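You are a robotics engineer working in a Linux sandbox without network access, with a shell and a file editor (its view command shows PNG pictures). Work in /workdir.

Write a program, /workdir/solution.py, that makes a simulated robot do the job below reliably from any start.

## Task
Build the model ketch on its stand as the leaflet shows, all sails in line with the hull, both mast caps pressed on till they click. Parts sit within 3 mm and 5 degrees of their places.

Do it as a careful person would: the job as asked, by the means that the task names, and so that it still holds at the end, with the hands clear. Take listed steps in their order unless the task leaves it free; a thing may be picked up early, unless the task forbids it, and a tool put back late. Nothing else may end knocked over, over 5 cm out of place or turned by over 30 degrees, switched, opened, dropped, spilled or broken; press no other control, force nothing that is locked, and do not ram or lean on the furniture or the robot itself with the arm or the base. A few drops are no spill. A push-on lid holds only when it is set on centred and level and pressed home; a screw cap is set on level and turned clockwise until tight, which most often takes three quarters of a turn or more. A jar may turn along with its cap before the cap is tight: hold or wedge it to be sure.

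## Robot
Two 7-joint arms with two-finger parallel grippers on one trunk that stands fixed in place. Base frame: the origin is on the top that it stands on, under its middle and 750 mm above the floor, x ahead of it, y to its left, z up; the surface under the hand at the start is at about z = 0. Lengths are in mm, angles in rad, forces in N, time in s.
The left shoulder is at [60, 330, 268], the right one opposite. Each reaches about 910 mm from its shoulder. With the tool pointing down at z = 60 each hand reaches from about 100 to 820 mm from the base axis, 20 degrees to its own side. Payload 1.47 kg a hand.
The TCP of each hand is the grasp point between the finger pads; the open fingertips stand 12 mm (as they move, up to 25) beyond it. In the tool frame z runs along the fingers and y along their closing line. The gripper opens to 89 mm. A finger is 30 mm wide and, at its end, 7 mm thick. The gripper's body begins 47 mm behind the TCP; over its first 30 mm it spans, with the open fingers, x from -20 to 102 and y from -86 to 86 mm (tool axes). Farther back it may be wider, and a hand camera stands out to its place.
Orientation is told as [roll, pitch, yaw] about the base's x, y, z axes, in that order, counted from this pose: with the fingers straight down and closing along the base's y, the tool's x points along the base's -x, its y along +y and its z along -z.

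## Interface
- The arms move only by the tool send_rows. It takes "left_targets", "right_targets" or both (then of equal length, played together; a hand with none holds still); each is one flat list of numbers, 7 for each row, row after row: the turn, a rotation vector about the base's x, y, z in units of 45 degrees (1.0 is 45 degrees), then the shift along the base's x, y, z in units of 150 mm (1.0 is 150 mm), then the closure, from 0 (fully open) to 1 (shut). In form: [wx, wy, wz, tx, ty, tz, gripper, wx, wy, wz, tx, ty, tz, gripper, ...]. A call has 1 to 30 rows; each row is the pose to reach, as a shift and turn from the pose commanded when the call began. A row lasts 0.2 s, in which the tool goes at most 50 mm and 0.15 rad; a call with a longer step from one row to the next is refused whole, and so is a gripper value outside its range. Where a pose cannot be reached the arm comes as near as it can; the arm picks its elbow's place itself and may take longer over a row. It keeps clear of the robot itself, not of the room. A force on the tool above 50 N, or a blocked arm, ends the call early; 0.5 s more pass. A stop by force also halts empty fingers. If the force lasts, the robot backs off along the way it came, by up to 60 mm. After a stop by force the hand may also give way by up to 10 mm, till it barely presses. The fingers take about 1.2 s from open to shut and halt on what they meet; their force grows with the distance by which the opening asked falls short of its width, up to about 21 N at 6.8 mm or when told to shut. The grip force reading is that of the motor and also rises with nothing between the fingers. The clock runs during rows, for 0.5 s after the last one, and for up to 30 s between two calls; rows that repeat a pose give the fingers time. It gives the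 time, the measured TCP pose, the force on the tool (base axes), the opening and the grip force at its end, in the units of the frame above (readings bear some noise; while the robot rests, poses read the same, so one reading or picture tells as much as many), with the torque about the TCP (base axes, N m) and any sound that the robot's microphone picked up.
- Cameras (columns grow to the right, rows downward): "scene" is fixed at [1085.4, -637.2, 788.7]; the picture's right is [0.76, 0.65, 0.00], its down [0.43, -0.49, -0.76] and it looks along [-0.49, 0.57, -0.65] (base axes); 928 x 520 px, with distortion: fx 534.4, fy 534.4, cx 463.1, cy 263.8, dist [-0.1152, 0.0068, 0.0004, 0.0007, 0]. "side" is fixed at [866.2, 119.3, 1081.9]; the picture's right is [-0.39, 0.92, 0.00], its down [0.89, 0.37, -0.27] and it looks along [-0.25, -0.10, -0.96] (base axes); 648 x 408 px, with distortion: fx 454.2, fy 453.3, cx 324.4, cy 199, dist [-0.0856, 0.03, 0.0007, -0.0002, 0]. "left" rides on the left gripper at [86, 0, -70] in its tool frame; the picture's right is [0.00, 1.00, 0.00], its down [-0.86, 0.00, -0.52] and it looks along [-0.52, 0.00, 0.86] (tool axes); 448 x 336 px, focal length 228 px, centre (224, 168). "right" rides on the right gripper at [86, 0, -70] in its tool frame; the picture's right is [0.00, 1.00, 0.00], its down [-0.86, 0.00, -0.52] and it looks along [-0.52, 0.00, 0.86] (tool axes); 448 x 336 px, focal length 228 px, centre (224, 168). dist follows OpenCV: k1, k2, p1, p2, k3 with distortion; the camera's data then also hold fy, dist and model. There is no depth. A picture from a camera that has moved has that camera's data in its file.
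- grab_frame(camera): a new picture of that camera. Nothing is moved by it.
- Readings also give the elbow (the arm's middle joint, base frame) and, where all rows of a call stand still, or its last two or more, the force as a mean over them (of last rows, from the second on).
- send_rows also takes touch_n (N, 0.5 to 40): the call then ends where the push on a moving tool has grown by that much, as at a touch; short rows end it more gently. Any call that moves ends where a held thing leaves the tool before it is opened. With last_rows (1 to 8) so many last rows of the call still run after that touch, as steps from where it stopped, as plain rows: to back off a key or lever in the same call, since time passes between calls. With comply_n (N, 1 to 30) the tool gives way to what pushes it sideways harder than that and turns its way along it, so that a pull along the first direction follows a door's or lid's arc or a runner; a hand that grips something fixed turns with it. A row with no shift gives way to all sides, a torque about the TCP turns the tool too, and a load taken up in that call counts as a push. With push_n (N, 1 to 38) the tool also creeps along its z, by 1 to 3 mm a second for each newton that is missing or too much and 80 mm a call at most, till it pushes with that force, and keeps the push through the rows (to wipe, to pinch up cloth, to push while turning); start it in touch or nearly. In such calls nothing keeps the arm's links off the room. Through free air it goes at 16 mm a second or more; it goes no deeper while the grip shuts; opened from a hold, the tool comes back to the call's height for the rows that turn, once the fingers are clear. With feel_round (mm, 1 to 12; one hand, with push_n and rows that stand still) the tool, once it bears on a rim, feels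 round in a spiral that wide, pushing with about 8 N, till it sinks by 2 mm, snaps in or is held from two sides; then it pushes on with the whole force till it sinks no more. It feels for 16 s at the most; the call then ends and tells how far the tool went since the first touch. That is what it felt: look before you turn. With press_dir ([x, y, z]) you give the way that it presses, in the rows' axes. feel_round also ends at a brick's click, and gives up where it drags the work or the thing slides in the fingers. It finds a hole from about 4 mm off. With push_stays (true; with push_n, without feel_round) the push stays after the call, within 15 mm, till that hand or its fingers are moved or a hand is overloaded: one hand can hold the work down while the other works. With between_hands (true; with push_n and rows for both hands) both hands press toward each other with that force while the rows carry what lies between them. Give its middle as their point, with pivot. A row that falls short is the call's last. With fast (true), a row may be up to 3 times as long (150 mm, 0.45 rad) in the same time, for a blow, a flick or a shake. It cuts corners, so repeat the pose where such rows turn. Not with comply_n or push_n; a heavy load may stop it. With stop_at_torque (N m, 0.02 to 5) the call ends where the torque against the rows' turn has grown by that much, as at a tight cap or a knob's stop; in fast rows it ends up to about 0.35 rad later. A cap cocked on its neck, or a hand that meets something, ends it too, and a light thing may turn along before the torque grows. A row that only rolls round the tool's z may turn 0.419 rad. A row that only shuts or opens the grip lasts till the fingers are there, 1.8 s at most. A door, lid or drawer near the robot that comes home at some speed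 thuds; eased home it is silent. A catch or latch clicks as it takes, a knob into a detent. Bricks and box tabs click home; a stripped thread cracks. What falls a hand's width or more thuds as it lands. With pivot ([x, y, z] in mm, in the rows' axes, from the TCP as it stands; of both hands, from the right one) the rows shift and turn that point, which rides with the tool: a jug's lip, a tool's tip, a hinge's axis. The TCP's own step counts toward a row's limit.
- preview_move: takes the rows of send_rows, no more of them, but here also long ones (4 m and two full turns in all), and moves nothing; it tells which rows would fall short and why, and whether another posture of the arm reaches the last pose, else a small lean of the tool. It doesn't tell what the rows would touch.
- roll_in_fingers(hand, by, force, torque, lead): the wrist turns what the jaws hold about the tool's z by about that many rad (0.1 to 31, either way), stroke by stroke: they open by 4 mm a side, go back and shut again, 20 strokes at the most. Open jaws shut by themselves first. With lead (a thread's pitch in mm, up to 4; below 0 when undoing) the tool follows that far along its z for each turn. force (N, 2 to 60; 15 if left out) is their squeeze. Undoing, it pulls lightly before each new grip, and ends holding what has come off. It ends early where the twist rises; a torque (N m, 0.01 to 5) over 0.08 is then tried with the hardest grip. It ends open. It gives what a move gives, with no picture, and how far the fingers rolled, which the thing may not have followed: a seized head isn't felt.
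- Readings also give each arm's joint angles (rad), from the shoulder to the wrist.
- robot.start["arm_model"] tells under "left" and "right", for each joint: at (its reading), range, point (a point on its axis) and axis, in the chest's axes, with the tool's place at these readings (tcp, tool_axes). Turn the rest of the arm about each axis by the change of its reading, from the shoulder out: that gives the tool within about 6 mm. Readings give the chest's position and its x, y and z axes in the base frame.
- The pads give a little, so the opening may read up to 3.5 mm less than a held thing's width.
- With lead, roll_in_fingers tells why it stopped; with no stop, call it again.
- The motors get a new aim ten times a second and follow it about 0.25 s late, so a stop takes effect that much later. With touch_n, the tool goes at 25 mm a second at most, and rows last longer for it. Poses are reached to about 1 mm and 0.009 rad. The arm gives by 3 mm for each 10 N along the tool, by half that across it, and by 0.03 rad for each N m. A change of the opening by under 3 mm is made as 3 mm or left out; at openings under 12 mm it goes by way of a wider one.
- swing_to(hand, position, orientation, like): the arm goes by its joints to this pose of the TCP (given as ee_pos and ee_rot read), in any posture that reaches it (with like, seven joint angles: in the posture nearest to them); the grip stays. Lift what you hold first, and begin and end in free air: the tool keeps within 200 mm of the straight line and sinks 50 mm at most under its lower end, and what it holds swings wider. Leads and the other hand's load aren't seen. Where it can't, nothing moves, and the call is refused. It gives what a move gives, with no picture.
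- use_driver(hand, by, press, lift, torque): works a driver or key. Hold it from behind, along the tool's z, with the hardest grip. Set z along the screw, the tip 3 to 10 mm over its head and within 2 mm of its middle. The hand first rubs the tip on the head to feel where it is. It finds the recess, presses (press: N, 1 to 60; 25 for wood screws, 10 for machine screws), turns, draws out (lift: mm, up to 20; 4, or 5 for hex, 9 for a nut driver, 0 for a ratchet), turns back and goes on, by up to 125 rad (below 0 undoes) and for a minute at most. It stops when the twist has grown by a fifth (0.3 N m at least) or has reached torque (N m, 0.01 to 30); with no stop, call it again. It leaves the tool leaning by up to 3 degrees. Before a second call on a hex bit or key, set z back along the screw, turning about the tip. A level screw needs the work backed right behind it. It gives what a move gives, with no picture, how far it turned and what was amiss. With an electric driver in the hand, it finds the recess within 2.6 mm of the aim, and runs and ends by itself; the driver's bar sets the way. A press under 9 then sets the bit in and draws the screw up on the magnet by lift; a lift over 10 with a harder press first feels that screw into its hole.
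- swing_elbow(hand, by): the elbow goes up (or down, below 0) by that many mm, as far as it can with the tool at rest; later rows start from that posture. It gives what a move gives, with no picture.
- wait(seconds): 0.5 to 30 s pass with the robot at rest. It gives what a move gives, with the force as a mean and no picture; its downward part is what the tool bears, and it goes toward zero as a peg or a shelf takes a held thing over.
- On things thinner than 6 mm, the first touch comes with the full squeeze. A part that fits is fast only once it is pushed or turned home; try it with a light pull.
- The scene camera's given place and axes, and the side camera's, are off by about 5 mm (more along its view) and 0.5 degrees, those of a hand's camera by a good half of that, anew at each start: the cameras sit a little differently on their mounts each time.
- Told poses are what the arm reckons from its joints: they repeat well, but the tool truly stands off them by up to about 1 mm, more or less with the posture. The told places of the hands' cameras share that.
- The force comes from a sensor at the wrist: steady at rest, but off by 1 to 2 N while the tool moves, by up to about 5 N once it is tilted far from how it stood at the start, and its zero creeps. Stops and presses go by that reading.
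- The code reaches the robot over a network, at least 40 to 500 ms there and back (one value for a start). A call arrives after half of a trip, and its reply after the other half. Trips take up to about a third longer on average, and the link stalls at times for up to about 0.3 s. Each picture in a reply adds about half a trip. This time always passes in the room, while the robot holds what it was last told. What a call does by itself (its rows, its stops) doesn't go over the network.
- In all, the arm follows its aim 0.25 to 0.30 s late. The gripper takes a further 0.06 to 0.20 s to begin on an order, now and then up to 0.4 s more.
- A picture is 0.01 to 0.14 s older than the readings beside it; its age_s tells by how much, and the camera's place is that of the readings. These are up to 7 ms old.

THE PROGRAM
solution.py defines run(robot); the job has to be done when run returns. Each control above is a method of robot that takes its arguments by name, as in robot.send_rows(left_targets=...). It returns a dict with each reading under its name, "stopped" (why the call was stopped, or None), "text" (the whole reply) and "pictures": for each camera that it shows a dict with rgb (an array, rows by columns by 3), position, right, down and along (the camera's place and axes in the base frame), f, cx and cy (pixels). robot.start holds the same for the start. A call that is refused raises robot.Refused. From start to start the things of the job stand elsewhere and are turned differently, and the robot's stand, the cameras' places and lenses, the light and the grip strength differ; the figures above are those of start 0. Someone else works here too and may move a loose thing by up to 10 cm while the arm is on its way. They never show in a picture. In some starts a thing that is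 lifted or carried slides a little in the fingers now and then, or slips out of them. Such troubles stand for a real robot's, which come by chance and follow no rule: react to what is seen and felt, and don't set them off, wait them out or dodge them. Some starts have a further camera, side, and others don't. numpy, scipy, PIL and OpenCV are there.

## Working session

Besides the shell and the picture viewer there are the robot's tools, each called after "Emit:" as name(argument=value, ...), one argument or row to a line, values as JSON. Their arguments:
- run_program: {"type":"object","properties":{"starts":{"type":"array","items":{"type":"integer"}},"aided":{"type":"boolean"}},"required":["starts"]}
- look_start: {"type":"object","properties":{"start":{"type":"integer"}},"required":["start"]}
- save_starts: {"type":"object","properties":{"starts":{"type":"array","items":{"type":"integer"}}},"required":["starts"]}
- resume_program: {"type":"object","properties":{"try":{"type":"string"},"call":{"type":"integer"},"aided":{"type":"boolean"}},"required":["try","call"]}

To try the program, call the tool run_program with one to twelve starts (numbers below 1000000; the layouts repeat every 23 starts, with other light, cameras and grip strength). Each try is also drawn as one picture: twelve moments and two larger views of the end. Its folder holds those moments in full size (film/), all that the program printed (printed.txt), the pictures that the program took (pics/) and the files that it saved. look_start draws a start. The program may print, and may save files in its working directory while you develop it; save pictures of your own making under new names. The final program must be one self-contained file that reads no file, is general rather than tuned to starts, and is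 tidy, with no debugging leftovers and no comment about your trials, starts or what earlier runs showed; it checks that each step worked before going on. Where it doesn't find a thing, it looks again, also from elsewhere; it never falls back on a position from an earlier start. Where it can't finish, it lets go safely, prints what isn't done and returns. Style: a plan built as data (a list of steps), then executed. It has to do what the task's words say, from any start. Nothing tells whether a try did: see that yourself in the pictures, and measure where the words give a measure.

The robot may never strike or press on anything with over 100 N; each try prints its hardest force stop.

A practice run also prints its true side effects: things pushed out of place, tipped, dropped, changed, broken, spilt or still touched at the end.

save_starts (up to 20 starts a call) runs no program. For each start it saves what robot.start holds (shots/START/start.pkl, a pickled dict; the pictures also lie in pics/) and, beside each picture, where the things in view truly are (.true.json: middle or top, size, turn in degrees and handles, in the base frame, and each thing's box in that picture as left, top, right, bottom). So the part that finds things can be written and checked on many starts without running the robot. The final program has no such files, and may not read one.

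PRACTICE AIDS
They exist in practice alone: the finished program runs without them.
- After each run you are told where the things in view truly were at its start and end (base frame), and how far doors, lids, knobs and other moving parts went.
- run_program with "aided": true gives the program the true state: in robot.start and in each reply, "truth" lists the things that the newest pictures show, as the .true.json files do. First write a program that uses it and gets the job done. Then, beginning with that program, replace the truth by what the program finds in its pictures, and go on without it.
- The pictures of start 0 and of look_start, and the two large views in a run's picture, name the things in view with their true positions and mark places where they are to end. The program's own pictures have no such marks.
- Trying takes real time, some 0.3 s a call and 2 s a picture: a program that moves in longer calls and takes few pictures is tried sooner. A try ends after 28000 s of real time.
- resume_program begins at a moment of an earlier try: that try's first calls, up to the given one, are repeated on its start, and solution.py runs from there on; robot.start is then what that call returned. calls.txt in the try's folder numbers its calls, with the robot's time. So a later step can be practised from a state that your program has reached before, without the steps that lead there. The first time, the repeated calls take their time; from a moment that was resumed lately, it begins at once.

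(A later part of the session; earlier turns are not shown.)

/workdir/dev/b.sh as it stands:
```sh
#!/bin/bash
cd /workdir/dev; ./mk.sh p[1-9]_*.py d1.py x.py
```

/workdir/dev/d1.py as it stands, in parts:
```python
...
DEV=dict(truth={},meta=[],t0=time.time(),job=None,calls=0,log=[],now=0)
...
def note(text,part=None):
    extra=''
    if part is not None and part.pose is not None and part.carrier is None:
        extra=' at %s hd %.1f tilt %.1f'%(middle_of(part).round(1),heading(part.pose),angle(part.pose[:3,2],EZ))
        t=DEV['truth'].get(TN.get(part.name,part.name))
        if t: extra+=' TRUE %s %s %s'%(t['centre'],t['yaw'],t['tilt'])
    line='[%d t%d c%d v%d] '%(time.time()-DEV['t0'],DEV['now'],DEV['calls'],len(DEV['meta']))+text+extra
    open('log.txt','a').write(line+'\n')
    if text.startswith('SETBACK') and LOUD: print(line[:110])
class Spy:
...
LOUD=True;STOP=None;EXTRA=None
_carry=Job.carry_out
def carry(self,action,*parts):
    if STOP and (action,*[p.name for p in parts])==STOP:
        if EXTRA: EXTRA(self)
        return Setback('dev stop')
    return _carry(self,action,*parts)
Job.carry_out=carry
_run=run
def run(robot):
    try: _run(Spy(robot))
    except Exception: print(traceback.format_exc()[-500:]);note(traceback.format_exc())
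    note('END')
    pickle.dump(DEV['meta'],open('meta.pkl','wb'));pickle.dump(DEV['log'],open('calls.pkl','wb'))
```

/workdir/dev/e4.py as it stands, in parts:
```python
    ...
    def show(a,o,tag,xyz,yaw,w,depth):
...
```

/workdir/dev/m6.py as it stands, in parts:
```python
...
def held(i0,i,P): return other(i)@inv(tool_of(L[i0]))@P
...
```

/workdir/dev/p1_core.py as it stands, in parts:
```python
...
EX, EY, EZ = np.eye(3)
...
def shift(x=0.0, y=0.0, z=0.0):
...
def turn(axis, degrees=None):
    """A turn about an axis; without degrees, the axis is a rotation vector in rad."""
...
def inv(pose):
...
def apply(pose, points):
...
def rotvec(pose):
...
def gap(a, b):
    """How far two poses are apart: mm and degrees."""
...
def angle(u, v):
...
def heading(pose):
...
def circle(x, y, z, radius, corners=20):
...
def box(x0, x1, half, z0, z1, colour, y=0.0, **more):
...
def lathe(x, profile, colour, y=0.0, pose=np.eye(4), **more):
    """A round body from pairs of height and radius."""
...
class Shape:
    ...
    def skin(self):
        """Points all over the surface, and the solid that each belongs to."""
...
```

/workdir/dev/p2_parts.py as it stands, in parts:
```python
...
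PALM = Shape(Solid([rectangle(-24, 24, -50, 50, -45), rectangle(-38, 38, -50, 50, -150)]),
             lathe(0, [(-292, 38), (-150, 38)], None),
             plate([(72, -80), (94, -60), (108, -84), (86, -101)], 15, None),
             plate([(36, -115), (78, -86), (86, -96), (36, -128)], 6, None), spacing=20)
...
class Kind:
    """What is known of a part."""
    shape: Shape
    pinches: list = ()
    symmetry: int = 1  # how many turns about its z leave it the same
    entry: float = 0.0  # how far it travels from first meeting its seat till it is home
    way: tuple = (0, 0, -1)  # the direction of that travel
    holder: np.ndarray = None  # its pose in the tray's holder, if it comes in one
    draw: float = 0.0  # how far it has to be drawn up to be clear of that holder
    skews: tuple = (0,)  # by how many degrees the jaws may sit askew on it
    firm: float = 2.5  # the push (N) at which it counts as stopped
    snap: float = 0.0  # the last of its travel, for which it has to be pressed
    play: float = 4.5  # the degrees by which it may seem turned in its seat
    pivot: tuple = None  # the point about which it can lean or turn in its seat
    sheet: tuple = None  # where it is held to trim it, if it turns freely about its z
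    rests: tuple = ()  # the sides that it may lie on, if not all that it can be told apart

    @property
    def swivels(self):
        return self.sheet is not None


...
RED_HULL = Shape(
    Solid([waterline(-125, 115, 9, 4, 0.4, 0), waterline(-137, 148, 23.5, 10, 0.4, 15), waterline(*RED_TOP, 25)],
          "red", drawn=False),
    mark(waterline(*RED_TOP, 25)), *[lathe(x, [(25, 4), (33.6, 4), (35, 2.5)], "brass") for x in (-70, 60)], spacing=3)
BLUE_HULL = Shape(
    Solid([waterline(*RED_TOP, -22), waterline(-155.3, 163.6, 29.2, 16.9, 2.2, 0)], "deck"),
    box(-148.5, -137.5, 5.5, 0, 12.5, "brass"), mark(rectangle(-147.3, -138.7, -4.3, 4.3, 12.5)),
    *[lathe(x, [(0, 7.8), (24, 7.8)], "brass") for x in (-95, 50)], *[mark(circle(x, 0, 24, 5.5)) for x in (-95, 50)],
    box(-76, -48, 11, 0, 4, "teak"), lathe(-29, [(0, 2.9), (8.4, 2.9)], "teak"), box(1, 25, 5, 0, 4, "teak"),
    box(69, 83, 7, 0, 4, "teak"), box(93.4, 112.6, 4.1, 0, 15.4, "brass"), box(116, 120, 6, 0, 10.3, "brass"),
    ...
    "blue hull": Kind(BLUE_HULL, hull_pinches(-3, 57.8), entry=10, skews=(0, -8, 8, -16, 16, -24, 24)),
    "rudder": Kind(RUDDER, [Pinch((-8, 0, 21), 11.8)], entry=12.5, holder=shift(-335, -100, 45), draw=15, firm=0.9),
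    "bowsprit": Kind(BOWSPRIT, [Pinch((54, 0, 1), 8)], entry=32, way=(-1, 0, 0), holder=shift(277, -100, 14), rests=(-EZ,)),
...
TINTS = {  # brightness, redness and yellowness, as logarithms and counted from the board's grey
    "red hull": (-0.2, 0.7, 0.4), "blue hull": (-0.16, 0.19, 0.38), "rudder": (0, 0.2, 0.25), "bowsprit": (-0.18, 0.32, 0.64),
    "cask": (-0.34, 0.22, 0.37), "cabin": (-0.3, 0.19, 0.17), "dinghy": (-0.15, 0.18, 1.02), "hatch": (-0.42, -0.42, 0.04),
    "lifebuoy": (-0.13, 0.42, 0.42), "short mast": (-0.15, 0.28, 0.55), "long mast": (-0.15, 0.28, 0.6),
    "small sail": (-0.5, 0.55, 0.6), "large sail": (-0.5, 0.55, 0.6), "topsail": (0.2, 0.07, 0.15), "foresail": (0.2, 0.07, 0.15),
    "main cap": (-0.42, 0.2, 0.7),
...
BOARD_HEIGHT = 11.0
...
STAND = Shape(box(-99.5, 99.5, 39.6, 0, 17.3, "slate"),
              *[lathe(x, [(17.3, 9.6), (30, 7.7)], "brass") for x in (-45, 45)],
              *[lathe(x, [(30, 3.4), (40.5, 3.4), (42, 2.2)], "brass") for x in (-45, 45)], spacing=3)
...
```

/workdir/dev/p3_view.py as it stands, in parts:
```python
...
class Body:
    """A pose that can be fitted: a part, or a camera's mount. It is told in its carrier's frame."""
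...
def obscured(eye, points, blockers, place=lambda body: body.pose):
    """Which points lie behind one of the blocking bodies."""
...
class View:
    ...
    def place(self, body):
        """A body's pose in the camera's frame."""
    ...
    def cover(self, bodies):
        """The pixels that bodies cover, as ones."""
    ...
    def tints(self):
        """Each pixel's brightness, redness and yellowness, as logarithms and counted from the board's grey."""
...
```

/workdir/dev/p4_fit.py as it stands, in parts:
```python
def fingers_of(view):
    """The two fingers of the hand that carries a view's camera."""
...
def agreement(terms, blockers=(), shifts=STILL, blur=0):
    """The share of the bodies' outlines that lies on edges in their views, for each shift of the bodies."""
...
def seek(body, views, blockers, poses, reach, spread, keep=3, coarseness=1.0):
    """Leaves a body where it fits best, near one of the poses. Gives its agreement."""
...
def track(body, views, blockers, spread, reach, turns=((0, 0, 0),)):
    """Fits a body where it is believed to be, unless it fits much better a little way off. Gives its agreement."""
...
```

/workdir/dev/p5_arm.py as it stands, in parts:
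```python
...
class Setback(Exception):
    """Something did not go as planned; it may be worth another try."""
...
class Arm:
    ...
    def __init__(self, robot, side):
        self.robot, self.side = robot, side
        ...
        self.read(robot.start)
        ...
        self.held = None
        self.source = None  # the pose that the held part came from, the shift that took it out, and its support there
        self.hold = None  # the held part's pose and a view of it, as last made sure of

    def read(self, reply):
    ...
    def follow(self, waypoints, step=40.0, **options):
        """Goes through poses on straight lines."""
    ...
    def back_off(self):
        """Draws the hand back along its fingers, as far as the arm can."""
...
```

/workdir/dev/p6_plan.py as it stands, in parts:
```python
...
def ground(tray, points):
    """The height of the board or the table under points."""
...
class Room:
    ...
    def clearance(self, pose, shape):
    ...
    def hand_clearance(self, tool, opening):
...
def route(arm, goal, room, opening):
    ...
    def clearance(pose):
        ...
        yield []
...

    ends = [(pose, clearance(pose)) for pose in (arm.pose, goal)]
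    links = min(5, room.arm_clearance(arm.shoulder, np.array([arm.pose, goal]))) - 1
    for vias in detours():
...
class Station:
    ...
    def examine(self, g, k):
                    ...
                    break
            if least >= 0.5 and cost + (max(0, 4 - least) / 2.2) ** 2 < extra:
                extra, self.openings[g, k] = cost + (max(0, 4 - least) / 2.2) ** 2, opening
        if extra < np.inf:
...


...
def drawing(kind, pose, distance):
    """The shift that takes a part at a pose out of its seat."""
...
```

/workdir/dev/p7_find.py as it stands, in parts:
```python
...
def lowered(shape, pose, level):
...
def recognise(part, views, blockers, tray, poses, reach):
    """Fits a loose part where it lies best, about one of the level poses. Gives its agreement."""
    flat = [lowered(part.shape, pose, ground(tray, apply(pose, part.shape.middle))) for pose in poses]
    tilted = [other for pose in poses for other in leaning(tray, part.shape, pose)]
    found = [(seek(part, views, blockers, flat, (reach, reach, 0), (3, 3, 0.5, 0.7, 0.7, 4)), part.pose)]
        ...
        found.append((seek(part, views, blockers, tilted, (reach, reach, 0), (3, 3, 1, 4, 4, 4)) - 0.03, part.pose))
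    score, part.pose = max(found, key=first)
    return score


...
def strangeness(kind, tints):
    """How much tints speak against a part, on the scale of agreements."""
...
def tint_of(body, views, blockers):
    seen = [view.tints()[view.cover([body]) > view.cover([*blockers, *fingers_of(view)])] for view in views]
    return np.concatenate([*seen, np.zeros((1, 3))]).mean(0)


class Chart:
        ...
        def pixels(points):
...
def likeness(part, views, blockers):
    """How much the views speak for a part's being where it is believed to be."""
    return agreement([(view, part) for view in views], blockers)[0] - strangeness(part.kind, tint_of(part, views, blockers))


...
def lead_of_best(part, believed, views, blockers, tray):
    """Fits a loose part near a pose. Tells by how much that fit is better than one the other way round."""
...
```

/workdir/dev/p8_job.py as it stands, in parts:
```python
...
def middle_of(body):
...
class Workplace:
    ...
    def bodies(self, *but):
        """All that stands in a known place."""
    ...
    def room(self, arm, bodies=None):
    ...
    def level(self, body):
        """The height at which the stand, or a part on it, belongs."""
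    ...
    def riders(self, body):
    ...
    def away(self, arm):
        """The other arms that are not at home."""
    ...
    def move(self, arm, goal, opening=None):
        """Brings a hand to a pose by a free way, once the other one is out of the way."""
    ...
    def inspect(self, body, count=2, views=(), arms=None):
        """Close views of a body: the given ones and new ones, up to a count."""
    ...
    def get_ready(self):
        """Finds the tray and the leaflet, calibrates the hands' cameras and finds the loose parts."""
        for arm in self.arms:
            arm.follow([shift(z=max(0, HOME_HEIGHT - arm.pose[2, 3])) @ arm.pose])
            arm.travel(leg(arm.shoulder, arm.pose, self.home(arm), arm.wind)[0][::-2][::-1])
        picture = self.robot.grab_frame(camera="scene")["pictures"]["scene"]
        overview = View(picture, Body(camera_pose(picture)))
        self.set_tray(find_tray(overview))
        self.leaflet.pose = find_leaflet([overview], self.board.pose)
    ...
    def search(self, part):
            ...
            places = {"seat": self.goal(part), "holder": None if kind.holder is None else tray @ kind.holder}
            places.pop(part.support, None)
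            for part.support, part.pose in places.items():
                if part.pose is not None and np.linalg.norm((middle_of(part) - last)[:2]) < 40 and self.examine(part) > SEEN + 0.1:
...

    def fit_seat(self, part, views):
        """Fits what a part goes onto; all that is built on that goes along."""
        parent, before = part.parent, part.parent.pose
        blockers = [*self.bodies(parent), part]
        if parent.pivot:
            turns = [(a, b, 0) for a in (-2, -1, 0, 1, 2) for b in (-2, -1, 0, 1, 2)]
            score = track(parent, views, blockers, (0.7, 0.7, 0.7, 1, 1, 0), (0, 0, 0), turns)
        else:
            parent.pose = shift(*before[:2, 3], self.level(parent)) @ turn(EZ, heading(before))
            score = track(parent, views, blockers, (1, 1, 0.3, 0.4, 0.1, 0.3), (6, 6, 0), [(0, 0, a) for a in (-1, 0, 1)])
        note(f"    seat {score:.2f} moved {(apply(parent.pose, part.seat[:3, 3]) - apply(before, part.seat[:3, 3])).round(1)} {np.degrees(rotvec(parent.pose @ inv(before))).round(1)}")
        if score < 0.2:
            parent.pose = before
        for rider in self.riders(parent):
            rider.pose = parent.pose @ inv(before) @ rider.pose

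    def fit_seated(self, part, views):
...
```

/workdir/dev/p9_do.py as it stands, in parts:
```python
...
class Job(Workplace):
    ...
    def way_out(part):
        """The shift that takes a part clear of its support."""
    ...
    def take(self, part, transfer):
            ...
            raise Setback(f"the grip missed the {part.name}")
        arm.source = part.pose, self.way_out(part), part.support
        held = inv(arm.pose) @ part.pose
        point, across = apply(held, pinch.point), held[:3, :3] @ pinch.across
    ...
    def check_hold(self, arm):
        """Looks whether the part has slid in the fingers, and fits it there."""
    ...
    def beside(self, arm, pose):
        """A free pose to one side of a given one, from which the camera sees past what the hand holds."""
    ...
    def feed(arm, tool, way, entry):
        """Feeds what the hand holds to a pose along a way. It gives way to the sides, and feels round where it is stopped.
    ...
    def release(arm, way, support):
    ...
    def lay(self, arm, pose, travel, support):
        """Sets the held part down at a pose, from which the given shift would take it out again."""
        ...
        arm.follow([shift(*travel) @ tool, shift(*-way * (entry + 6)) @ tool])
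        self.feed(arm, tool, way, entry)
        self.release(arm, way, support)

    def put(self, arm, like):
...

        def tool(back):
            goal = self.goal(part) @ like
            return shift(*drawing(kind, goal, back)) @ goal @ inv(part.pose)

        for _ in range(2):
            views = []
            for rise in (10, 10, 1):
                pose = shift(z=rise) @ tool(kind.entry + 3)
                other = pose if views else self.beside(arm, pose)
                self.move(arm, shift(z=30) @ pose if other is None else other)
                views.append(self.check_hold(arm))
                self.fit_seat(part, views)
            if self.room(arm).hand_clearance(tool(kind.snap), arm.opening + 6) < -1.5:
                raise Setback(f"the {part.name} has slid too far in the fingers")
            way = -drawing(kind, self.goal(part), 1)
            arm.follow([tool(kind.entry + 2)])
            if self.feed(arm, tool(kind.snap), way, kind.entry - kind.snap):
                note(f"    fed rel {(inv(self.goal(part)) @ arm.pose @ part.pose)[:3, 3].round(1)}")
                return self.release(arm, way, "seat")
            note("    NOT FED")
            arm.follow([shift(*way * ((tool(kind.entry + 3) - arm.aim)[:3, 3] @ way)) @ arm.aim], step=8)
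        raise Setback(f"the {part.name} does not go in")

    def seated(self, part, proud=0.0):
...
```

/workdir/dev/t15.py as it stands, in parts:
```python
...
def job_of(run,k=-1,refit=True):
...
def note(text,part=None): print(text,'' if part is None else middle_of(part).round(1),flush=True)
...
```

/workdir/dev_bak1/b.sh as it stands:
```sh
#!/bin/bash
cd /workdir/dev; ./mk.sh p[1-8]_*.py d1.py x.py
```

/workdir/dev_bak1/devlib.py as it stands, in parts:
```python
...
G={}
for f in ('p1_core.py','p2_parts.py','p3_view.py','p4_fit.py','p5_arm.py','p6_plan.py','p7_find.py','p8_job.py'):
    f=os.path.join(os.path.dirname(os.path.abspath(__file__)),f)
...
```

View /workdir/v/a.png

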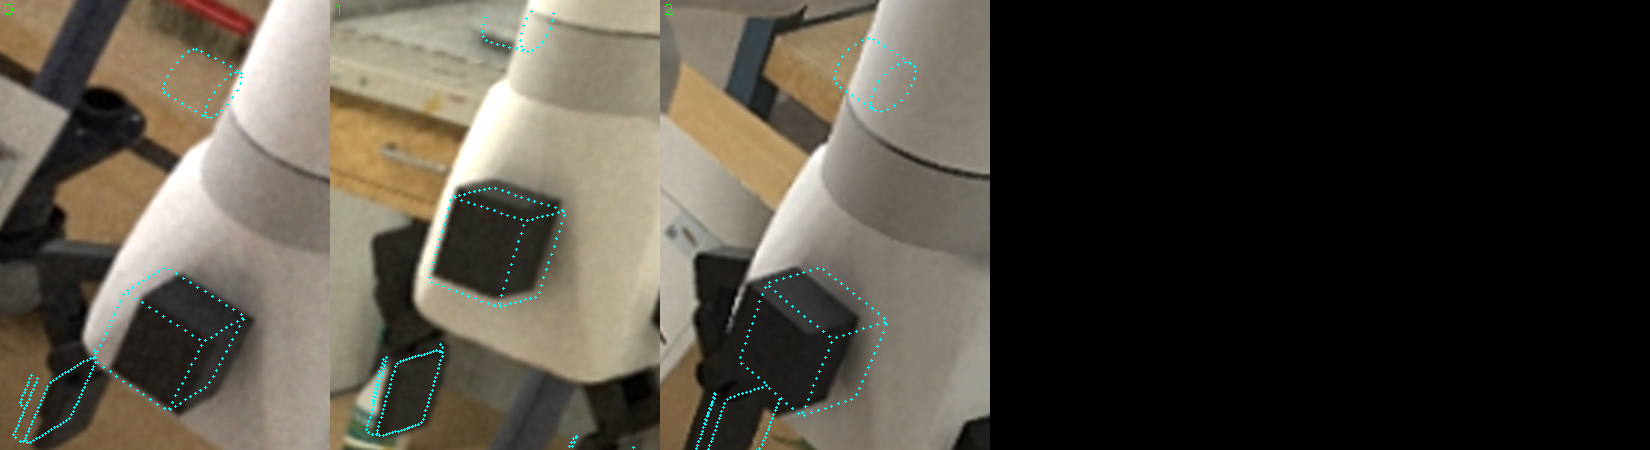

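```bash
cd /workdir/dev
python - <<'E'
import re
def sub(f,a,b,n=1):
    s=open(f).read();assert s.count(a)>=1,(f,a);open(f,'w').write(s.replace(a,b) if n==0 else s.replace(a,b,n))
sub('p2_parts.py','''             lathe(0, [(-292, 38), (-150, 38)], None),
''','''             lathe(0, [(-292, 38), (-150, 38)], None), box(-53, -26, 17, -114, -76, None), box(-10, 10, 10, -177, -155, None, -46),
''')
sub('p2_parts.py','''    holder: np.ndarray = None''','''    berth: tuple = (0, 0, 0)  # by how much it is kept to one side till that travel begins
    holder: np.ndarray = None''')
sub('p2_parts.py','entry=12.5, holder=shift(-335, -100, 45), draw=15, firm=0.9)','entry=12.5, berth=(-7, 0, 0),\n                   holder=shift(-335, -100, 45), draw=15, firm=0.9)')
sub('p7_find.py','''    seen = [view.tints()[view.cover([body]) > view.cover([*blockers, *fingers_of(view)])] for view in views]
    return np.concatenate([*seen, np.zeros((1, 3))]).mean(0)
''','''    """The mean tint of the pixels in which a body should show."""
    seen = [np.zeros((1, 3))]
    for view in views:
        points = apply(view.place(body), body.shape.skin[0])
        hidden = obscured(np.zeros(3), points, [*blockers, *fingers_of(view)], view.place)
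        v, u = np.nonzero(view.cover([body]))
        nearest = cKDTree(view.pixels(points)).query(np.c_[u, v])[1]
        seen.append(view.tints()[v, u][~hidden[nearest]])
    return np.concatenate(seen).mean(0)
''')
sub('p7_find.py','''    flat = [lowered(part.shape, pose, ground(tray, apply(pose, part.shape.middle))) for pose in poses]
''','''    levels = np.unique(ground(tray, apply(poses[0], part.shape.middle) + circle(0, 0, 0, reach + 6)))
    flat = [lowered(part.shape, pose, level) for pose in poses for level in levels]
''')
sub('p7_find.py','''    score, part.pose = max(found, key=first)
    return score
''','''    if len(views) > 1:
        found.append((seek(part, views, blockers, [max(found, key=first)[1]], (3, 3, 6), (3, 3, 3, 6, 6, 4)) - 0.07, part.pose))
    score, part.pose = max(found, key=first)
    return score
''')
sub('p6_plan.py','''            if least >= 0.5 and cost + (max(0, 4 - least) / 2.2) ** 2 < extra:
                extra, self.openings[g, k] = cost + (max(0, 4 - least) / 2.2) ** 2, opening''','''            cost += (max(0, 6 - least) / 3.3) ** 2
            if least >= 0.5 and cost < extra:
                extra, self.openings[g, k] = cost, opening''')
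sub('p6_plan.py','''    ends = [(pose, clearance(pose)) for pose in (arm.pose, goal)]
''','''    ends = [(arm.pose, clearance(arm.pose)), (goal, max(1, clearance(goal)))]
''')
sub('p8_job.py','''    def fit_seat(self, part, views):
        """Fits what a part goes onto; all that is built on that goes along."""
        parent, before = part.parent, part.parent.pose
        blockers = [*self.bodies(parent), part]
        if parent.pivot:
            turns = [(a, b, 0) for a in (-2, -1, 0, 1, 2) for b in (-2, -1, 0, 1, 2)]
            score = track(parent, views, blockers, (0.7, 0.7, 0.7, 1, 1, 0), (0, 0, 0), turns)
        else:
            parent.pose = shift(*before[:2, 3], self.level(parent)) @ turn(EZ, heading(before))
            score = track(parent, views, blockers, (1, 1, 0.3, 0.4, 0.1, 0.3), (6, 6, 0), [(0, 0, a) for a in (-1, 0, 1)])
        note(f"    seat {score:.2f} moved {(apply(parent.pose, part.seat[:3, 3]) - apply(before, part.seat[:3, 3])).round(1)} {np.degrees(rotvec(parent.pose @ inv(before))).round(1)}")
        if score < 0.2:
            parent.pose = before
        for rider in self.riders(parent):
            rider.pose = parent.pose @ inv(before) @ rider.pose
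''','''    def displace(self, body, pose):
        """Gives a body a new pose; all that is built on it goes along."""
        change = pose @ inv(body.pose)
        for other in (body, *self.riders(body)):
            other.pose = change @ other.pose

    def fit_seat(self, part, views):
        """Fits what a part goes onto. Tells whether the newest view shows that it has moved since the others."""
        parent, before = part.parent, part.parent.pose
        twin, blockers = Body(before, parent.shape, pivot=parent.pivot), [*self.bodies(parent), part]
        if parent.pivot:
            spread, reach = (0.7, 0.7, 0.7, 1, 1, 0), (0, 0, 0)
            turns = [(a, b, 0) for a in range(-2, 3) for b in range(-2, 3)]
        else:
            spread, reach, turns = (1, 1, 0.3, 0.4, 0.1, 0.3), (8, 8, 0), [(0, 0, a) for a in range(-3, 4)]
            twin.pose = shift(*before[:2, 3], self.level(parent)) @ turn(EZ, heading(before))
        score, pose = track(twin, views, blockers, spread, reach, turns), twin.pose
        newest = agreement([(views[-1], twin)], blockers)[0]
        alone = track(twin, views[-1:], blockers, spread, reach, turns) if len(views) > 1 else 0
        moved = alone > max(0.35, newest + 0.15) and np.linalg.norm(apply(twin.pose, part.seat[:3, 3]) - apply(pose, part.seat[:3, 3])) > 2
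        if moved or score > 0.2:
            self.displace(parent, twin.pose if moved else pose)
        note(f"    seat {score:.2f} {newest:.2f} {alone:.2f} {'MOVED' * int(moved)} moved {(apply(parent.pose, part.seat[:3, 3]) - apply(before, part.seat[:3, 3])).round(1)} {np.degrees(rotvec(parent.pose @ inv(before))).round(1)}")
        return moved

    def review(self):
        """Looks whether the tray has been pushed. If so, all that is on it has gone along."""
        views = self.inspect(self.stand, 2, arms=[arm for arm in self.arms if not arm.held])
        stand = Body(self.board.pose, STAND)
        score = track(stand, views, self.bodies(self.stand), (2, 2, 0.3, 0, 0, 0.5), (20, 20, 0), [(0, 0, a) for a in range(-8, 9)])
        pose = shift(*stand.pose[:2, 3], BOARD_HEIGHT) @ turn(EZ, heading(stand.pose))
        note(f"  review {score:.2f} {np.round(gap(pose, self.board.pose), 1)}")
        if score < 0.3 or max(np.divide(gap(pose, self.board.pose), (2, 0.6))) < 1:
            return
        for part in self.bodies(self.stand, self.holders, self.leaflet):
            if part.support != "seat" and ground(self.board.pose, middle_of(part)) > 0:
                part.pose = pose @ inv(self.board.pose) @ part.pose
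        self.stand.pose = self.board.pose = self.holders.pose = pose
        for part in self.parts.values():
            if part.built and part.kind.shape in (RED_HULL, BLUE_HULL):
                self.displace(part, self.goal(part))
''')
sub('p8_job.py','''            places.pop(part.support, None)
''','')
sub('p9_do.py','''        arm.source = part.pose, self.way_out(part), part.support
''','''        arm.source = inv(self.board.pose) @ part.pose, self.way_out(part), part.support
''')
sub('p5_arm.py','the pose that the held part came from, the shift','the pose on the tray that the held part came from, the shift')
sub('p9_do.py','''        self.feed(arm, tool, way, entry)
        self.release(arm, way, support)
''','''        if not self.feed(arm, tool, way, entry):
            arm.follow([shift(*travel) @ tool], step=8)
            raise Setback(f"the {arm.held.name} cannot be put back")
        self.release(arm, way, support)
''')
sub('p9_do.py','''        def tool(back):
            goal = self.goal(part) @ like
            return shift(*drawing(kind, goal, back)) @ goal @ inv(part.pose)

        for _ in range(2):
            views = []
            for rise in (10, 10, 1):
                pose = shift(z=rise) @ tool(kind.entry + 3)
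                other = pose if views else self.beside(arm, pose)
                self.move(arm, shift(z=30) @ pose if other is None else other)
                views.append(self.check_hold(arm))
                self.fit_seat(part, views)
            if self.room(arm).hand_clearance(tool(kind.snap), arm.opening + 6) < -1.5:
                raise Setback(f"the {part.name} has slid too far in the fingers")
            way = -drawing(kind, self.goal(part), 1)
            arm.follow([tool(kind.entry + 2)])
            if self.feed(arm, tool(kind.snap), way, kind.entry - kind.snap):
                note(f"    fed rel {(inv(self.goal(part)) @ arm.pose @ part.pose)[:3, 3].round(1)}")
                return self.release(arm, way, "seat")
            note("    NOT FED")
            arm.follow([shift(*way * ((tool(kind.entry + 3) - arm.aim)[:3, 3] @ way)) @ arm.aim], step=8)
        raise Setback(f"the {part.name} does not go in")
''','''        def tool(back, berth=(0, 0, 0)):
            return self.goal(part) @ shift(*np.subtract(berth, np.multiply(kind.way, back))) @ like @ inv(part.pose)

        def look():
            views.append(self.check_hold(arm))
            if self.fit_seat(part, views):
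                del views[:-1]

        for _ in range(2):
            views = []
            for rise in (10, 10, 1):
                pose = shift(z=rise) @ tool(kind.entry + 3, kind.berth)
                other = pose if views else self.beside(arm, pose)
                self.move(arm, shift(z=30) @ pose if other is None else other)
                look()
            if self.room(arm).hand_clearance(tool(kind.snap), arm.opening + 6) < -1.5:
                raise Setback(f"the {part.name} has slid too far in the fingers")
            way = -drawing(kind, self.goal(part), 1)
            arm.follow([tool(kind.entry + 3, kind.berth)])
            fed = self.feed(arm, tool(kind.snap), way, kind.entry - kind.snap)
            look()
            off = (tool(kind.snap) - arm.pose)[:3, 3]
            short, aside = off @ way, np.linalg.norm(np.cross(off, way))
            note(f"    fed {fed} short {short:.1f} aside {aside:.1f} rel {(inv(self.goal(part)) @ arm.pose @ part.pose)[:3, 3].round(1)}")
            if fed and short < max(2.5, kind.entry - 16) and aside < 5:
                return self.release(arm, way, "seat")
            arm.follow([shift(*way * (short + kind.snap - kind.entry - 3)) @ arm.aim], step=8)
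        raise Setback(f"the {part.name} does not go in")
''')
sub('p9_do.py','''        for arm in self.arms:
            if arm.held:
                self.lay(arm, *arm.source)
            elif arm in self.away(None):
                arm.back_off()
''','''        for arm in self.away(None):
            if not arm.held:
                arm.back_off()
        if self.board.pose is not None:
            self.review()
        for arm in self.arms:
            if arm.held:
                self.lay(arm, self.board.pose @ arm.source[0], *arm.source[1:])
''')
sub('d1.py','''    return _carry(self,action,*parts)''','''    return _carry(self,action,*parts)
_search=Workplace.search
def search(self,part):
    if DEV.get('lost',0)>=LOST: raise Setback('dev: no more searching')
    try: return _search(self,part)
    except Setback as e:
        DEV['lost']=DEV.get('lost',0)+('nowhere' in str(e));raise
Workplace.search=search;LOST=1
_print=print
def print(t): _print(t[:130])''')
sub('d1.py',"if text.startswith('SETBACK') and LOUD: print(line[:110])","if text.startswith('SETBACK') and LOUD and 'dev' not in text: print(line[:110])")
E
sed -i 's/^exec(open(.d1.py.).read())/exec(open("d1.py").read());print=_print/' t15.py
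cat > t27.py <<'E'
from t15 import *
job=job_of('026_start8',93)
for n,ks in (('hatch',(91,92)),('cask',(80,81)),('rudder',(55,56)),('bowsprit',(66,67)),('blue hull',(44,45))):
    p=job.parts[n];vs=[job.views[k] for k in ks];t=tint_of(p,vs,job.bodies(p));print(n,t,p.kind.tint,strangeness(p.kind,t).round(2),[v.grey for v in vs])
job=job_of('026_start19',44);p=job.parts['blue hull'];vs=job.views[43:45]
t=time.time();print(lead_of_best(p,p.pose,vs,job.bodies(p),job.board.pose),middle_of(p),angle(p.pose[:3,2],EZ),time.time()-t)
E
python t27.py
```

```text
hatch [-0.48 -0.33  0.15] [-0.42 -0.42  0.04] 0.06 [array([4.78, 0.1 , 0.24]), array([4.87, 0.1 , 0.24])]
cask [-0.79  0.29  0.56] [-0.34  0.22  0.37] 0.19 [array([5.17, 0.04, 0.18]), array([5.04, 0.04, 0.2 ])]
rudder [-0.34  0.31  0.3 ] [0.   0.2  0.25] 0.12 [array([5.03, 0.04, 0.2 ]), array([5.08, 0.04, 0.19])]
bowsprit [-0.19  0.31  0.64] [-0.18  0.32  0.64] 0.0 [array([4.85, 0.1 , 0.24]), array([4.88, 0.1 , 0.23])]
blue hull [-0.17  0.2   0.42] [-0.16  0.19  0.38] 0.0 [array([4.74, 0.1 , 0.24]), array([4.87, 0.1 , 0.23])]Traceback (most recent call last):
  File "/workdir/dev/t27.py", line 6, in <module>
    t=time.time();print(lead_of_best(p,p.pose,vs,job.bodies(p),job.board.pose),middle_of(p),angle(p.pose[:3,2],EZ),time.time()-t)
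                        ~~~~~~~~~~~~^^^^^^^^^^^^^^^^^^^^^^^^^^^^^^^^^^^^^^^^^^
  File "/workdir/dev/p7_find.py", line 195, in lead_of_best
    note(f"    lead {best[0]:.2f} {rival[0]:.2f}")
    ^^^^
NameError: name 'note' is not defined. Did you mean: 'None'?
```

```bash
cd /workdir/dev; cat >> t15.py <<'E'
import devlib;devlib.note=note
E
python - <<'E'
def sub(f,a,b,n=1):
    s=open(f).read();assert s.count(a)>=1,(f,a);open(f,'w').write(s.replace(a,b) if n==0 else s.replace(a,b,n))
sub('p7_find.py','''    """How much the views speak for a part's being where it is believed to be."""
    return agreement([(view, part) for view in views], blockers)[0] - strangeness(part.kind, tint_of(part, views, blockers))''','''    """How much the views speak for a part's being where it is believed to be. In a seat or holder, its tint counts less."""
    doubt = strangeness(part.kind, tint_of(part, views, blockers)) * (1 if part.support == "ground" else 0.4)
    return agreement([(view, part) for view in views], blockers)[0] - doubt''')
sub('p2_parts.py','"rudder": (0, 0.2, 0.25)','"rudder": (-0.1, 0.2, 0.22)')
sub('p2_parts.py','"small sail": (-0.5, 0.55, 0.6), "large sail": (-0.5, 0.55, 0.6), "topsail": (0.2, 0.07, 0.15), "foresail": (0.2, 0.07, 0.15)','"small sail": (-0.65, 0.55, 0.68), "large sail": (-0.65, 0.55, 0.68), "topsail": (0, 0.07, 0.17), "foresail": (0, 0.07, 0.17)')
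E
python t27.py | tail -2; ./b.sh; python -c "import ast;ast.parse(open('../solution.py').read())"
```

```text
    lead 0.56 0.23 
0.3264599067962619 [769.57 216.47  34.34] 0.3568280924464877 1.2046177387237549
```

Emit:
run_program(
  starts=[0,3,8,12,19,6],
  aided=true,
)

```text
start 0: the program ran to its end; ended at 1969 s after 1228 calls; force stops 0; side effects: none; picture: runs/027_start0/film.png
truly, at the start (base frame, mm): red lower hull middle [675.0, -280.0, 28.0], turned 90.0 degrees; blue upper hull middle [706.0, 162.0, 34.0], turned 100.0 degrees; rudder middle [600.0, -402.0, 49.0], turned 90.0 degrees; bowsprit middle [600.0, 259.0, 25.0], turned -90.0 degrees; deck cabin middle [590.0, -490.0, 15.0], turned 164.0 degrees; lifebuoy middle [646.0, -59.0, 15.0], turned -24.0 degrees; water cask middle [595.0, -200.0, 21.0], turned -97.0 degrees; dinghy middle [542.0, 157.0, 19.0], turned -85.0 degrees; fore hatch middle [581.0, -249.0, 18.0], turned 116.0 degrees; long mast middle [525.0, 345.0, 109.0], turned 90.0 degrees; short mast middle [525.0, -445.0, 71.0], turned 90.0 degrees; large sail middle [410.0, -346.0, 75.0], turned 90.0 degrees; topsail middle [410.0, 306.0, 42.0], turned 90.0 degrees; small sail middle [495.0, -349.0, 63.0], turned 90.0 degrees; foresail middle [490.0, 238.0, 84.0], turned 90.0 degrees; mast cap middle [708.0, -43.0, 18.0], turned -34.0 degrees
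truly, at the end (base frame, mm): red lower hull middle [500.0, -60.0, 61.0], turned 90.0 degrees; blue upper hull middle [608.0, -37.0, 40.0], turned 116.0 degrees; rudder middle [670.0, -176.0, 37.0], turned 116.0 degrees; bowsprit middle [541.0, 110.0, 42.0], turned -154.0 degrees; deck cabin middle [676.0, -81.0, 27.0], turned 120.0 degrees; lifebuoy middle [683.0, -77.0, 22.0], turned -2.0 degrees; water cask middle [666.0, -56.0, 18.0], turned -72.0 degrees; dinghy middle [643.0, -16.0, 19.0], turned -23.0 degrees; fore hatch middle [665.0, 54.0, 22.0], turned -152.0 degrees; long mast middle [334.0, -197.0, 35.0], turned -107.0 degrees; short mast middle [716.0, -97.0, 38.0], turned 115.0 degrees; large sail middle [427.0, -344.0, 75.0], turned 106.0 degrees; topsail middle [410.0, 306.0, 41.0], turned 90.0 degrees; small sail middle [495.0, -349.0, 62.0], turned 90.0 degrees; foresail middle [490.0, 239.0, 84.0], turned 90.0 degrees; mast cap middle [708.0, -43.0, 18.0], turned -34.0 degrees
[681 t693 c391 v75] SETBACK no free way
[1239 t1470 c917 v174] SETBACK the long mast does not sit right
[1377 t1691 c1069 v186] SETBACK the long mast slipped out
[1386 t1698 c1072 v186] SETBACK stopped on the way: stopped in row 7 (left hand): the held thing left the tool
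[1417 t1764 c1110 v192] SETBACK the arm falls short
[1450 t1836 c1153 v197] SETBACK the arm falls short
[1475 t1885 c1181 v201] SETBACK the arm falls short
[1499 t1938 c1210 v205] SETBACK the arm falls short
Stopped: the arm falls short. Not done: fit long mast, fit small sail, fit large sail, fit topsail, fit foresail, fit mizzen cap,

start 3: the program ran to its end; ended at 1426 s after 1014 calls; force stops 0; side effects: none; picture: runs/027_start3/film.png
truly, at the start (base frame, mm): red lower hull middle [725.0, -380.0, 28.0], turned 90.0 degrees; blue upper hull middle [760.0, 197.0, 34.0], turned 88.0 degrees; rudder middle [650.0, -502.0, 49.0], turned 90.0 degrees; bowsprit middle [650.0, 159.0, 25.0], turned -92.0 degrees; deck cabin middle [604.0, -370.0, 25.0], turned -78.0 degrees; lifebuoy middle [722.0, -202.0, 15.0], turned 163.0 degrees; water cask middle [756.0, -64.0, 21.0], turned 1.0 degrees; dinghy middle [761.0, -136.0, 19.0], turned 165.0 degrees; fore hatch middle [675.0, -154.0, 18.0], turned -110.0 degrees; long mast middle [575.0, 245.0, 109.0], turned 90.0 degrees; short mast middle [575.0, -545.0, 71.0], turned 90.0 degrees; large sail middle [460.0, -446.0, 75.0], turned 90.0 degrees; topsail middle [460.0, 206.0, 42.0], turned 90.0 degrees; small sail middle [545.0, -449.0, 63.0], turned 90.0 degrees; foresail middle [540.0, 138.0, 84.0], turned 90.0 degrees; mast cap middle [689.0, 51.0, 18.0], turned -27.0 degrees
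truly, at the end (base frame, mm): red lower hull middle [550.0, -160.0, 58.0], turned 90.0 degrees; blue upper hull middle [550.0, -160.0, 88.0], turned 90.0 degrees; rudder middle [549.0, -310.0, 78.0], turned 90.0 degrees; bowsprit middle [551.0, 2.0, 91.0], turned -151.0 degrees; deck cabin middle [550.0, -228.0, 101.0], turned -90.0 degrees; lifebuoy middle [551.0, -228.0, 111.0], turned -2.0 degrees; water cask middle [550.0, -194.0, 97.0], turned 80.0 degrees; dinghy middle [550.0, -153.0, 95.0], turned -90.0 degrees; fore hatch middle [551.0, -89.0, 94.0], turned 90.0 degrees; long mast middle [575.0, 245.0, 109.0], turned 90.0 degrees; short mast middle [575.0, -545.0, 71.0], turned 90.0 degrees; large sail middle [460.0, -446.0, 75.0], turned 90.0 degrees; topsail middle [460.0, 206.0, 41.0], turned 90.0 degrees; small sail middle [545.0, -449.0, 62.0], turned 90.0 degrees; foresail middle [540.0, 139.0, 84.0], turned 90.0 degrees; mast cap middle [689.0, 51.0, 18.0], turned -27.0 degrees
[682 t672 c480 v89] SETBACK the cask does not go in
[763 t774 c544 v98] SETBACK the cask slipped out
[1027 t1152 c859 v164] SETBACK the lifebuoy does not sit right
[1093 t1182 c879 v168] SETBACK no grasp serves for the lifebuoy
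[1168 t1244 c901 v172] SETBACK no grasp serves for the lifebuoy
[1194 t1305 c922 v176] SETBACK no grasp serves for the lifebuoy
[1214 t1340 c948 v180] SETBACK no grasp serves for the lifebuoy
[1231 t1370 c972 v184] SETBACK no grasp serves for the lifebuoy
[1249 t1400 c996 v188] SETBACK no grasp serves for the lifebuoy
Stopped: no grasp serves for the lifebuoy. Not done: fit lifebuoy, fit short mast, fit long mast, fit small sail, fit large sail,

start 8: the program ran to its end; ended at 1617 s after 994 calls; force stops 0; side effects: none; picture: runs/027_start8/film.png
truly, at the start (base frame, mm): red lower hull middle [625.0, -330.0, 28.0], turned 90.0 degrees; blue upper hull middle [683.0, 77.0, 31.0], turned -92.0 degrees; rudder middle [550.0, -452.0, 49.0], turned 90.0 degrees; bowsprit middle [550.0, 209.0, 25.0], turned -75.0 degrees; deck cabin middle [527.0, -306.0, 25.0], turned -30.0 degrees; lifebuoy middle [644.0, -146.0, 15.0], turned -29.0 degrees; water cask middle [484.0, -243.0, 21.0], turned -105.0 degrees; dinghy middle [596.0, 120.0, 19.0], turned 56.0 degrees; fore hatch middle [474.0, 63.0, 18.0], turned 113.0 degrees; long mast middle [475.0, 295.0, 109.0], turned 90.0 degrees; short mast middle [475.0, -495.0, 71.0], turned 90.0 degrees; large sail middle [360.0, -396.0, 75.0], turned 90.0 degrees; topsail middle [360.0, 256.0, 42.0], turned 90.0 degrees; small sail middle [445.0, -399.0, 63.0], turned 90.0 degrees; foresail middle [440.0, 188.0, 84.0], turned 90.0 degrees; mast cap middle [540.0, -208.0, 18.0], turned -34.0 degrees
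truly, at the end (base frame, mm): red lower hull middle [450.0, -110.0, 58.0], turned 90.0 degrees; blue upper hull middle [450.0, -110.0, 88.0], turned 90.0 degrees; rudder middle [449.0, -260.0, 78.0], turned 90.0 degrees; bowsprit middle [451.0, 52.0, 91.0], turned -156.0 degrees; deck cabin middle [528.0, -306.0, 25.0], turned -30.0 degrees; lifebuoy middle [644.0, -146.0, 15.0], turned -29.0 degrees; water cask middle [450.0, -144.0, 97.0], turned 2.0 degrees; dinghy middle [450.0, -102.0, 95.0], turned 89.0 degrees; fore hatch middle [450.0, -39.0, 94.0], turned 0.0 degrees; long mast middle [475.0, 295.0, 109.0], turned 90.0 degrees; short mast middle [475.0, -495.0, 71.0], turned 90.0 degrees; large sail middle [360.0, -396.0, 75.0], turned 90.0 degrees; topsail middle [360.0, 256.0, 41.0], turned 90.0 degrees; small sail middle [445.0, -399.0, 62.0], turned 90.0 degrees; foresail middle [440.0, 189.0, 84.0], turned 90.0 degrees; mast cap middle [540.0, -208.0, 18.0], turned -34.0 degrees
[514 t362 c244 v49] SETBACK the blue hull does not sit right
[568 t438 c308 v63] SETBACK the blue hull does not sit right
[624 t514 c372 v77] SETBACK the blue hull does not sit right
[979 t986 c738 v150] SETBACK the cabin has slid too far in the fingers
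[1100 t1103 c794 v157] SETBACK no grasp serves for the cabin
[1210 t1197 c827 v163] SETBACK no grasp serves for the cabin
[1303 t1293 c863 v169] SETBACK no grasp serves for the cabin
[1390 t1391 c901 v175] SETBACK no grasp serves for the cabin
[1472 t1488 c939 v181] SETBACK no grasp serves for the cabin
[1553 t1580 c977 v187] SETBACK no grasp serves for the cabin
Stopped: no grasp serves for the cabin. Not done: fit cabin, fit lifebuoy, fit short mast, fit long mast, fit small sail, fit larg

start 12: the program ran to its end; ended at 1556 s after 1067 calls; force stops 0; side effects: none; picture: runs/027_start12/film.png
truly, at the start (base frame, mm): red lower hull middle [675.0, -280.0, 28.0], turned 90.0 degrees; blue upper hull middle [675.0, 180.0, 34.0], turned 90.0 degrees; rudder middle [600.0, -402.0, 49.0], turned 90.0 degrees; bowsprit middle [600.0, 259.0, 25.0], turned -78.0 degrees; deck cabin middle [458.0, -437.0, 25.0], turned -26.0 degrees; lifebuoy middle [686.0, -42.0, 15.0], turned 169.0 degrees; water cask middle [571.0, -27.0, 21.0], turned 109.0 degrees; dinghy middle [730.0, -67.0, 13.0], turned 93.0 degrees; fore hatch middle [570.0, -122.0, 18.0], turned -10.0 degrees; long mast middle [525.0, 345.0, 109.0], turned 90.0 degrees; short mast middle [525.0, -445.0, 71.0], turned 90.0 degrees; large sail middle [410.0, -346.0, 75.0], turned 90.0 degrees; topsail middle [410.0, 306.0, 42.0], turned 90.0 degrees; small sail middle [495.0, -349.0, 63.0], turned 90.0 degrees; foresail middle [490.0, 238.0, 84.0], turned 90.0 degrees; mast cap middle [568.0, 151.0, 18.0], turned 29.0 degrees
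truly, at the end (base frame, mm): red lower hull middle [500.0, -59.0, 58.0], turned 90.0 degrees; blue upper hull middle [500.0, -59.0, 88.0], turned 90.0 degrees; rudder middle [499.0, -210.0, 78.0], turned 90.0 degrees; bowsprit middle [500.0, 103.0, 91.0], turned -41.0 degrees; deck cabin middle [520.0, -519.0, 16.0], turned -109.0 degrees; lifebuoy middle [686.0, -42.0, 15.0], turned 169.0 degrees; water cask middle [500.0, -94.0, 97.0], turned 25.0 degrees; dinghy middle [500.0, -51.0, 95.0], turned -91.0 degrees; fore hatch middle [501.0, 12.0, 94.0], turned 90.0 degrees; long mast middle [525.0, 345.0, 109.0], turned 90.0 degrees; short mast middle [525.0, -445.0, 71.0], turned 90.0 degrees; large sail middle [410.0, -346.0, 75.0], turned 90.0 degrees; topsail middle [410.0, 306.0, 41.0], turned 90.0 degrees; small sail middle [495.0, -349.0, 62.0], turned 90.0 degrees; foresail middle [490.0, 239.0, 84.0], turned 90.0 degrees; mast cap middle [570.0, 152.0, 18.0], turned 36.0 degrees
[570 t477 c313 v55] SETBACK the blue hull does not sit right
[877 t905 c679 v125] SETBACK the cabin slipped out
[1255 t1423 c990 v184] SETBACK the cabin is nowhere to be seen
Stopped: dev: no more searching. Not done: fit cabin, fit lifebuoy, fit short mast, fit long mast, fit small sail, fit large sail,

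start 19: the program ran to its end; ended at 461 s after 285 calls; force stops 0; side effects: none; picture: runs/027_start19/film.png
truly, at the start (base frame, mm): red lower hull middle [725.0, -280.0, 28.0], turned 90.0 degrees; blue upper hull middle [769.0, 217.0, 34.0], turned 90.0 degrees; rudder middle [650.0, -402.0, 49.0], turned 90.0 degrees; bowsprit middle [650.0, 259.0, 25.0], turned -94.0 degrees; deck cabin middle [722.0, -484.0, 21.0], turned -84.0 degrees; lifebuoy middle [596.0, 67.0, 15.0], turned 40.0 degrees; water cask middle [719.0, -52.0, 21.0], turned -46.0 degrees; dinghy middle [614.0, -253.0, 19.0], turned -169.0 degrees; fore hatch middle [711.0, -11.0, 18.0], turned -88.0 degrees; long mast middle [575.0, 345.0, 109.0], turned 90.0 degrees; short mast middle [575.0, -445.0, 71.0], turned 90.0 degrees; large sail middle [460.0, -346.0, 75.0], turned 90.0 degrees; topsail middle [460.0, 306.0, 42.0], turned 90.0 degrees; small sail middle [545.0, -349.0, 63.0], turned 90.0 degrees; foresail middle [540.0, 238.0, 84.0], turned 90.0 degrees; mast cap middle [620.0, 243.0, 18.0], turned 144.0 degrees
truly, at the end (base frame, mm): red lower hull middle [550.0, -59.0, 58.0], turned 90.0 degrees; blue upper hull middle [629.0, 154.0, 34.0], turned -142.0 degrees; rudder middle [650.0, -402.0, 49.0], turned 90.0 degrees; bowsprit middle [650.0, 260.0, 25.0], turned -45.0 degrees; deck cabin middle [722.0, -485.0, 20.0], turned -85.0 degrees; lifebuoy middle [596.0, 67.0, 15.0], turned 40.0 degrees; water cask middle [719.0, -52.0, 21.0], turned -46.0 degrees; dinghy middle [614.0, -253.0, 19.0], turned -169.0 degrees; fore hatch middle [711.0, -11.0, 18.0], turned -88.0 degrees; long mast middle [575.0, 345.0, 109.0], turned 90.0 degrees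; short mast middle [575.0, -445.0, 71.0], turned 90.0 degrees; large sail middle [460.0, -346.0, 75.0], turned 90.0 degrees; topsail middle [460.0, 306.0, 41.0], turned 90.0 degrees; small sail middle [545.0, -349.0, 62.0], turned 90.0 degrees; foresail middle [540.0, 239.0, 84.0], turned 90.0 degrees; mast cap middle [620.0, 243.0, 18.0], turned 144.0 degrees
[360 t264 c172 v35] SETBACK the blue hull slipped out
[419 t325 c202 v41] SETBACK no grasp serves for the blue hull
[498 t434 c275 v56] SETBACK no free way
[500 t434 c275 v56] SETBACK no free way
[502 t434 c275 v56] SETBACK no free way
[505 t434 c275 v56] SETBACK no free way
[507 t434 c275 v56] SETBACK no free way
Stopped: no free way. Not done: fit blue hull, fit rudder, fit bowsprit, fit cask, fit hatch, fit dinghy, fit cabin, fit lifebuoy,

start 6: the program ran to its end; ended at 1355 s after 846 calls; force stops 0; side effects: none; picture: runs/027_start6/film.png
truly, at the start (base frame, mm): red lower hull middle [625.0, -330.0, 28.0], turned 90.0 degrees; blue upper hull middle [659.0, 64.0, 34.0], turned -89.0 degrees; rudder middle [550.0, -452.0, 49.0], turned 90.0 degrees; bowsprit middle [550.0, 209.0, 25.0], turned -87.0 degrees; deck cabin middle [437.0, -512.0, 25.0], turned 92.0 degrees; lifebuoy middle [481.0, -263.0, 15.0], turned 64.0 degrees; water cask middle [694.0, -272.0, 8.0], turned -92.0 degrees; dinghy middle [684.0, -155.0, 15.0], turned 1.0 degrees; fore hatch middle [538.0, -120.0, 18.0], turned -167.0 degrees; long mast middle [475.0, 295.0, 109.0], turned 90.0 degrees; short mast middle [475.0, -495.0, 71.0], turned 90.0 degrees; large sail middle [360.0, -396.0, 75.0], turned 90.0 degrees; topsail middle [360.0, 256.0, 42.0], turned 90.0 degrees; small sail middle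 [445.0, -399.0, 63.0], turned 90.0 degrees; foresail middle [440.0, 188.0, 84.0], turned 90.0 degrees; mast cap middle [571.0, -50.0, 18.0], turned 148.0 degrees
truly, at the end (base frame, mm): red lower hull middle [450.0, -110.0, 58.0], turned 90.0 degrees; blue upper hull middle [450.0, -110.0, 88.0], turned 90.0 degrees; rudder middle [451.0, -261.0, 78.0], turned 90.0 degrees; bowsprit middle [449.0, 52.0, 91.0], turned -151.0 degrees; deck cabin middle [437.0, -512.0, 25.0], turned 92.0 degrees; lifebuoy middle [526.0, -258.0, 15.0], turned -19.0 degrees; water cask middle [526.0, -333.0, 18.0], turned -15.0 degrees; dinghy middle [684.0, -155.0, 15.0], turned 0.0 degrees; fore hatch middle [538.0, -120.0, 18.0], turned -167.0 degrees; long mast middle [475.0, 295.0, 109.0], turned 90.0 degrees; short mast middle [475.0, -495.0, 71.0], turned 90.0 degrees; large sail middle [360.0, -396.0, 75.0], turned 90.0 degrees; topsail middle [360.0, 256.0, 41.0], turned 90.0 degrees; small sail middle [445.0, -399.0, 62.0], turned 90.0 degrees; foresail middle [440.0, 189.0, 84.0], turned 90.0 degrees; mast cap middle [571.0, -50.0, 18.0], turned 148.0 degrees
[830 t633 c362 v67] SETBACK the blue hull does not sit right
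[891 t722 c430 v81] SETBACK the blue hull does not sit right
[984 t855 c537 v105] SETBACK no free way
[1044 t936 c598 v116] SETBACK no free way
[1168 t1066 c699 v133] SETBACK no free way
[1206 t1111 c721 v137] SETBACK no free way
[1242 t1153 c743 v141] SETBACK no free way
[1276 t1195 c765 v145] SETBACK no free way
[1310 t1239 c787 v149] SETBACK no free way
[1340 t1281 c809 v153] SETBACK no free way
[1372 t1323 c832 v157] SETBACK no free way
Stopped: no free way. Not done: fit cask, fit hatch, fit dinghy, fit cabin, fit lifebuoy, fit short mast, fit long mast, fit small
```

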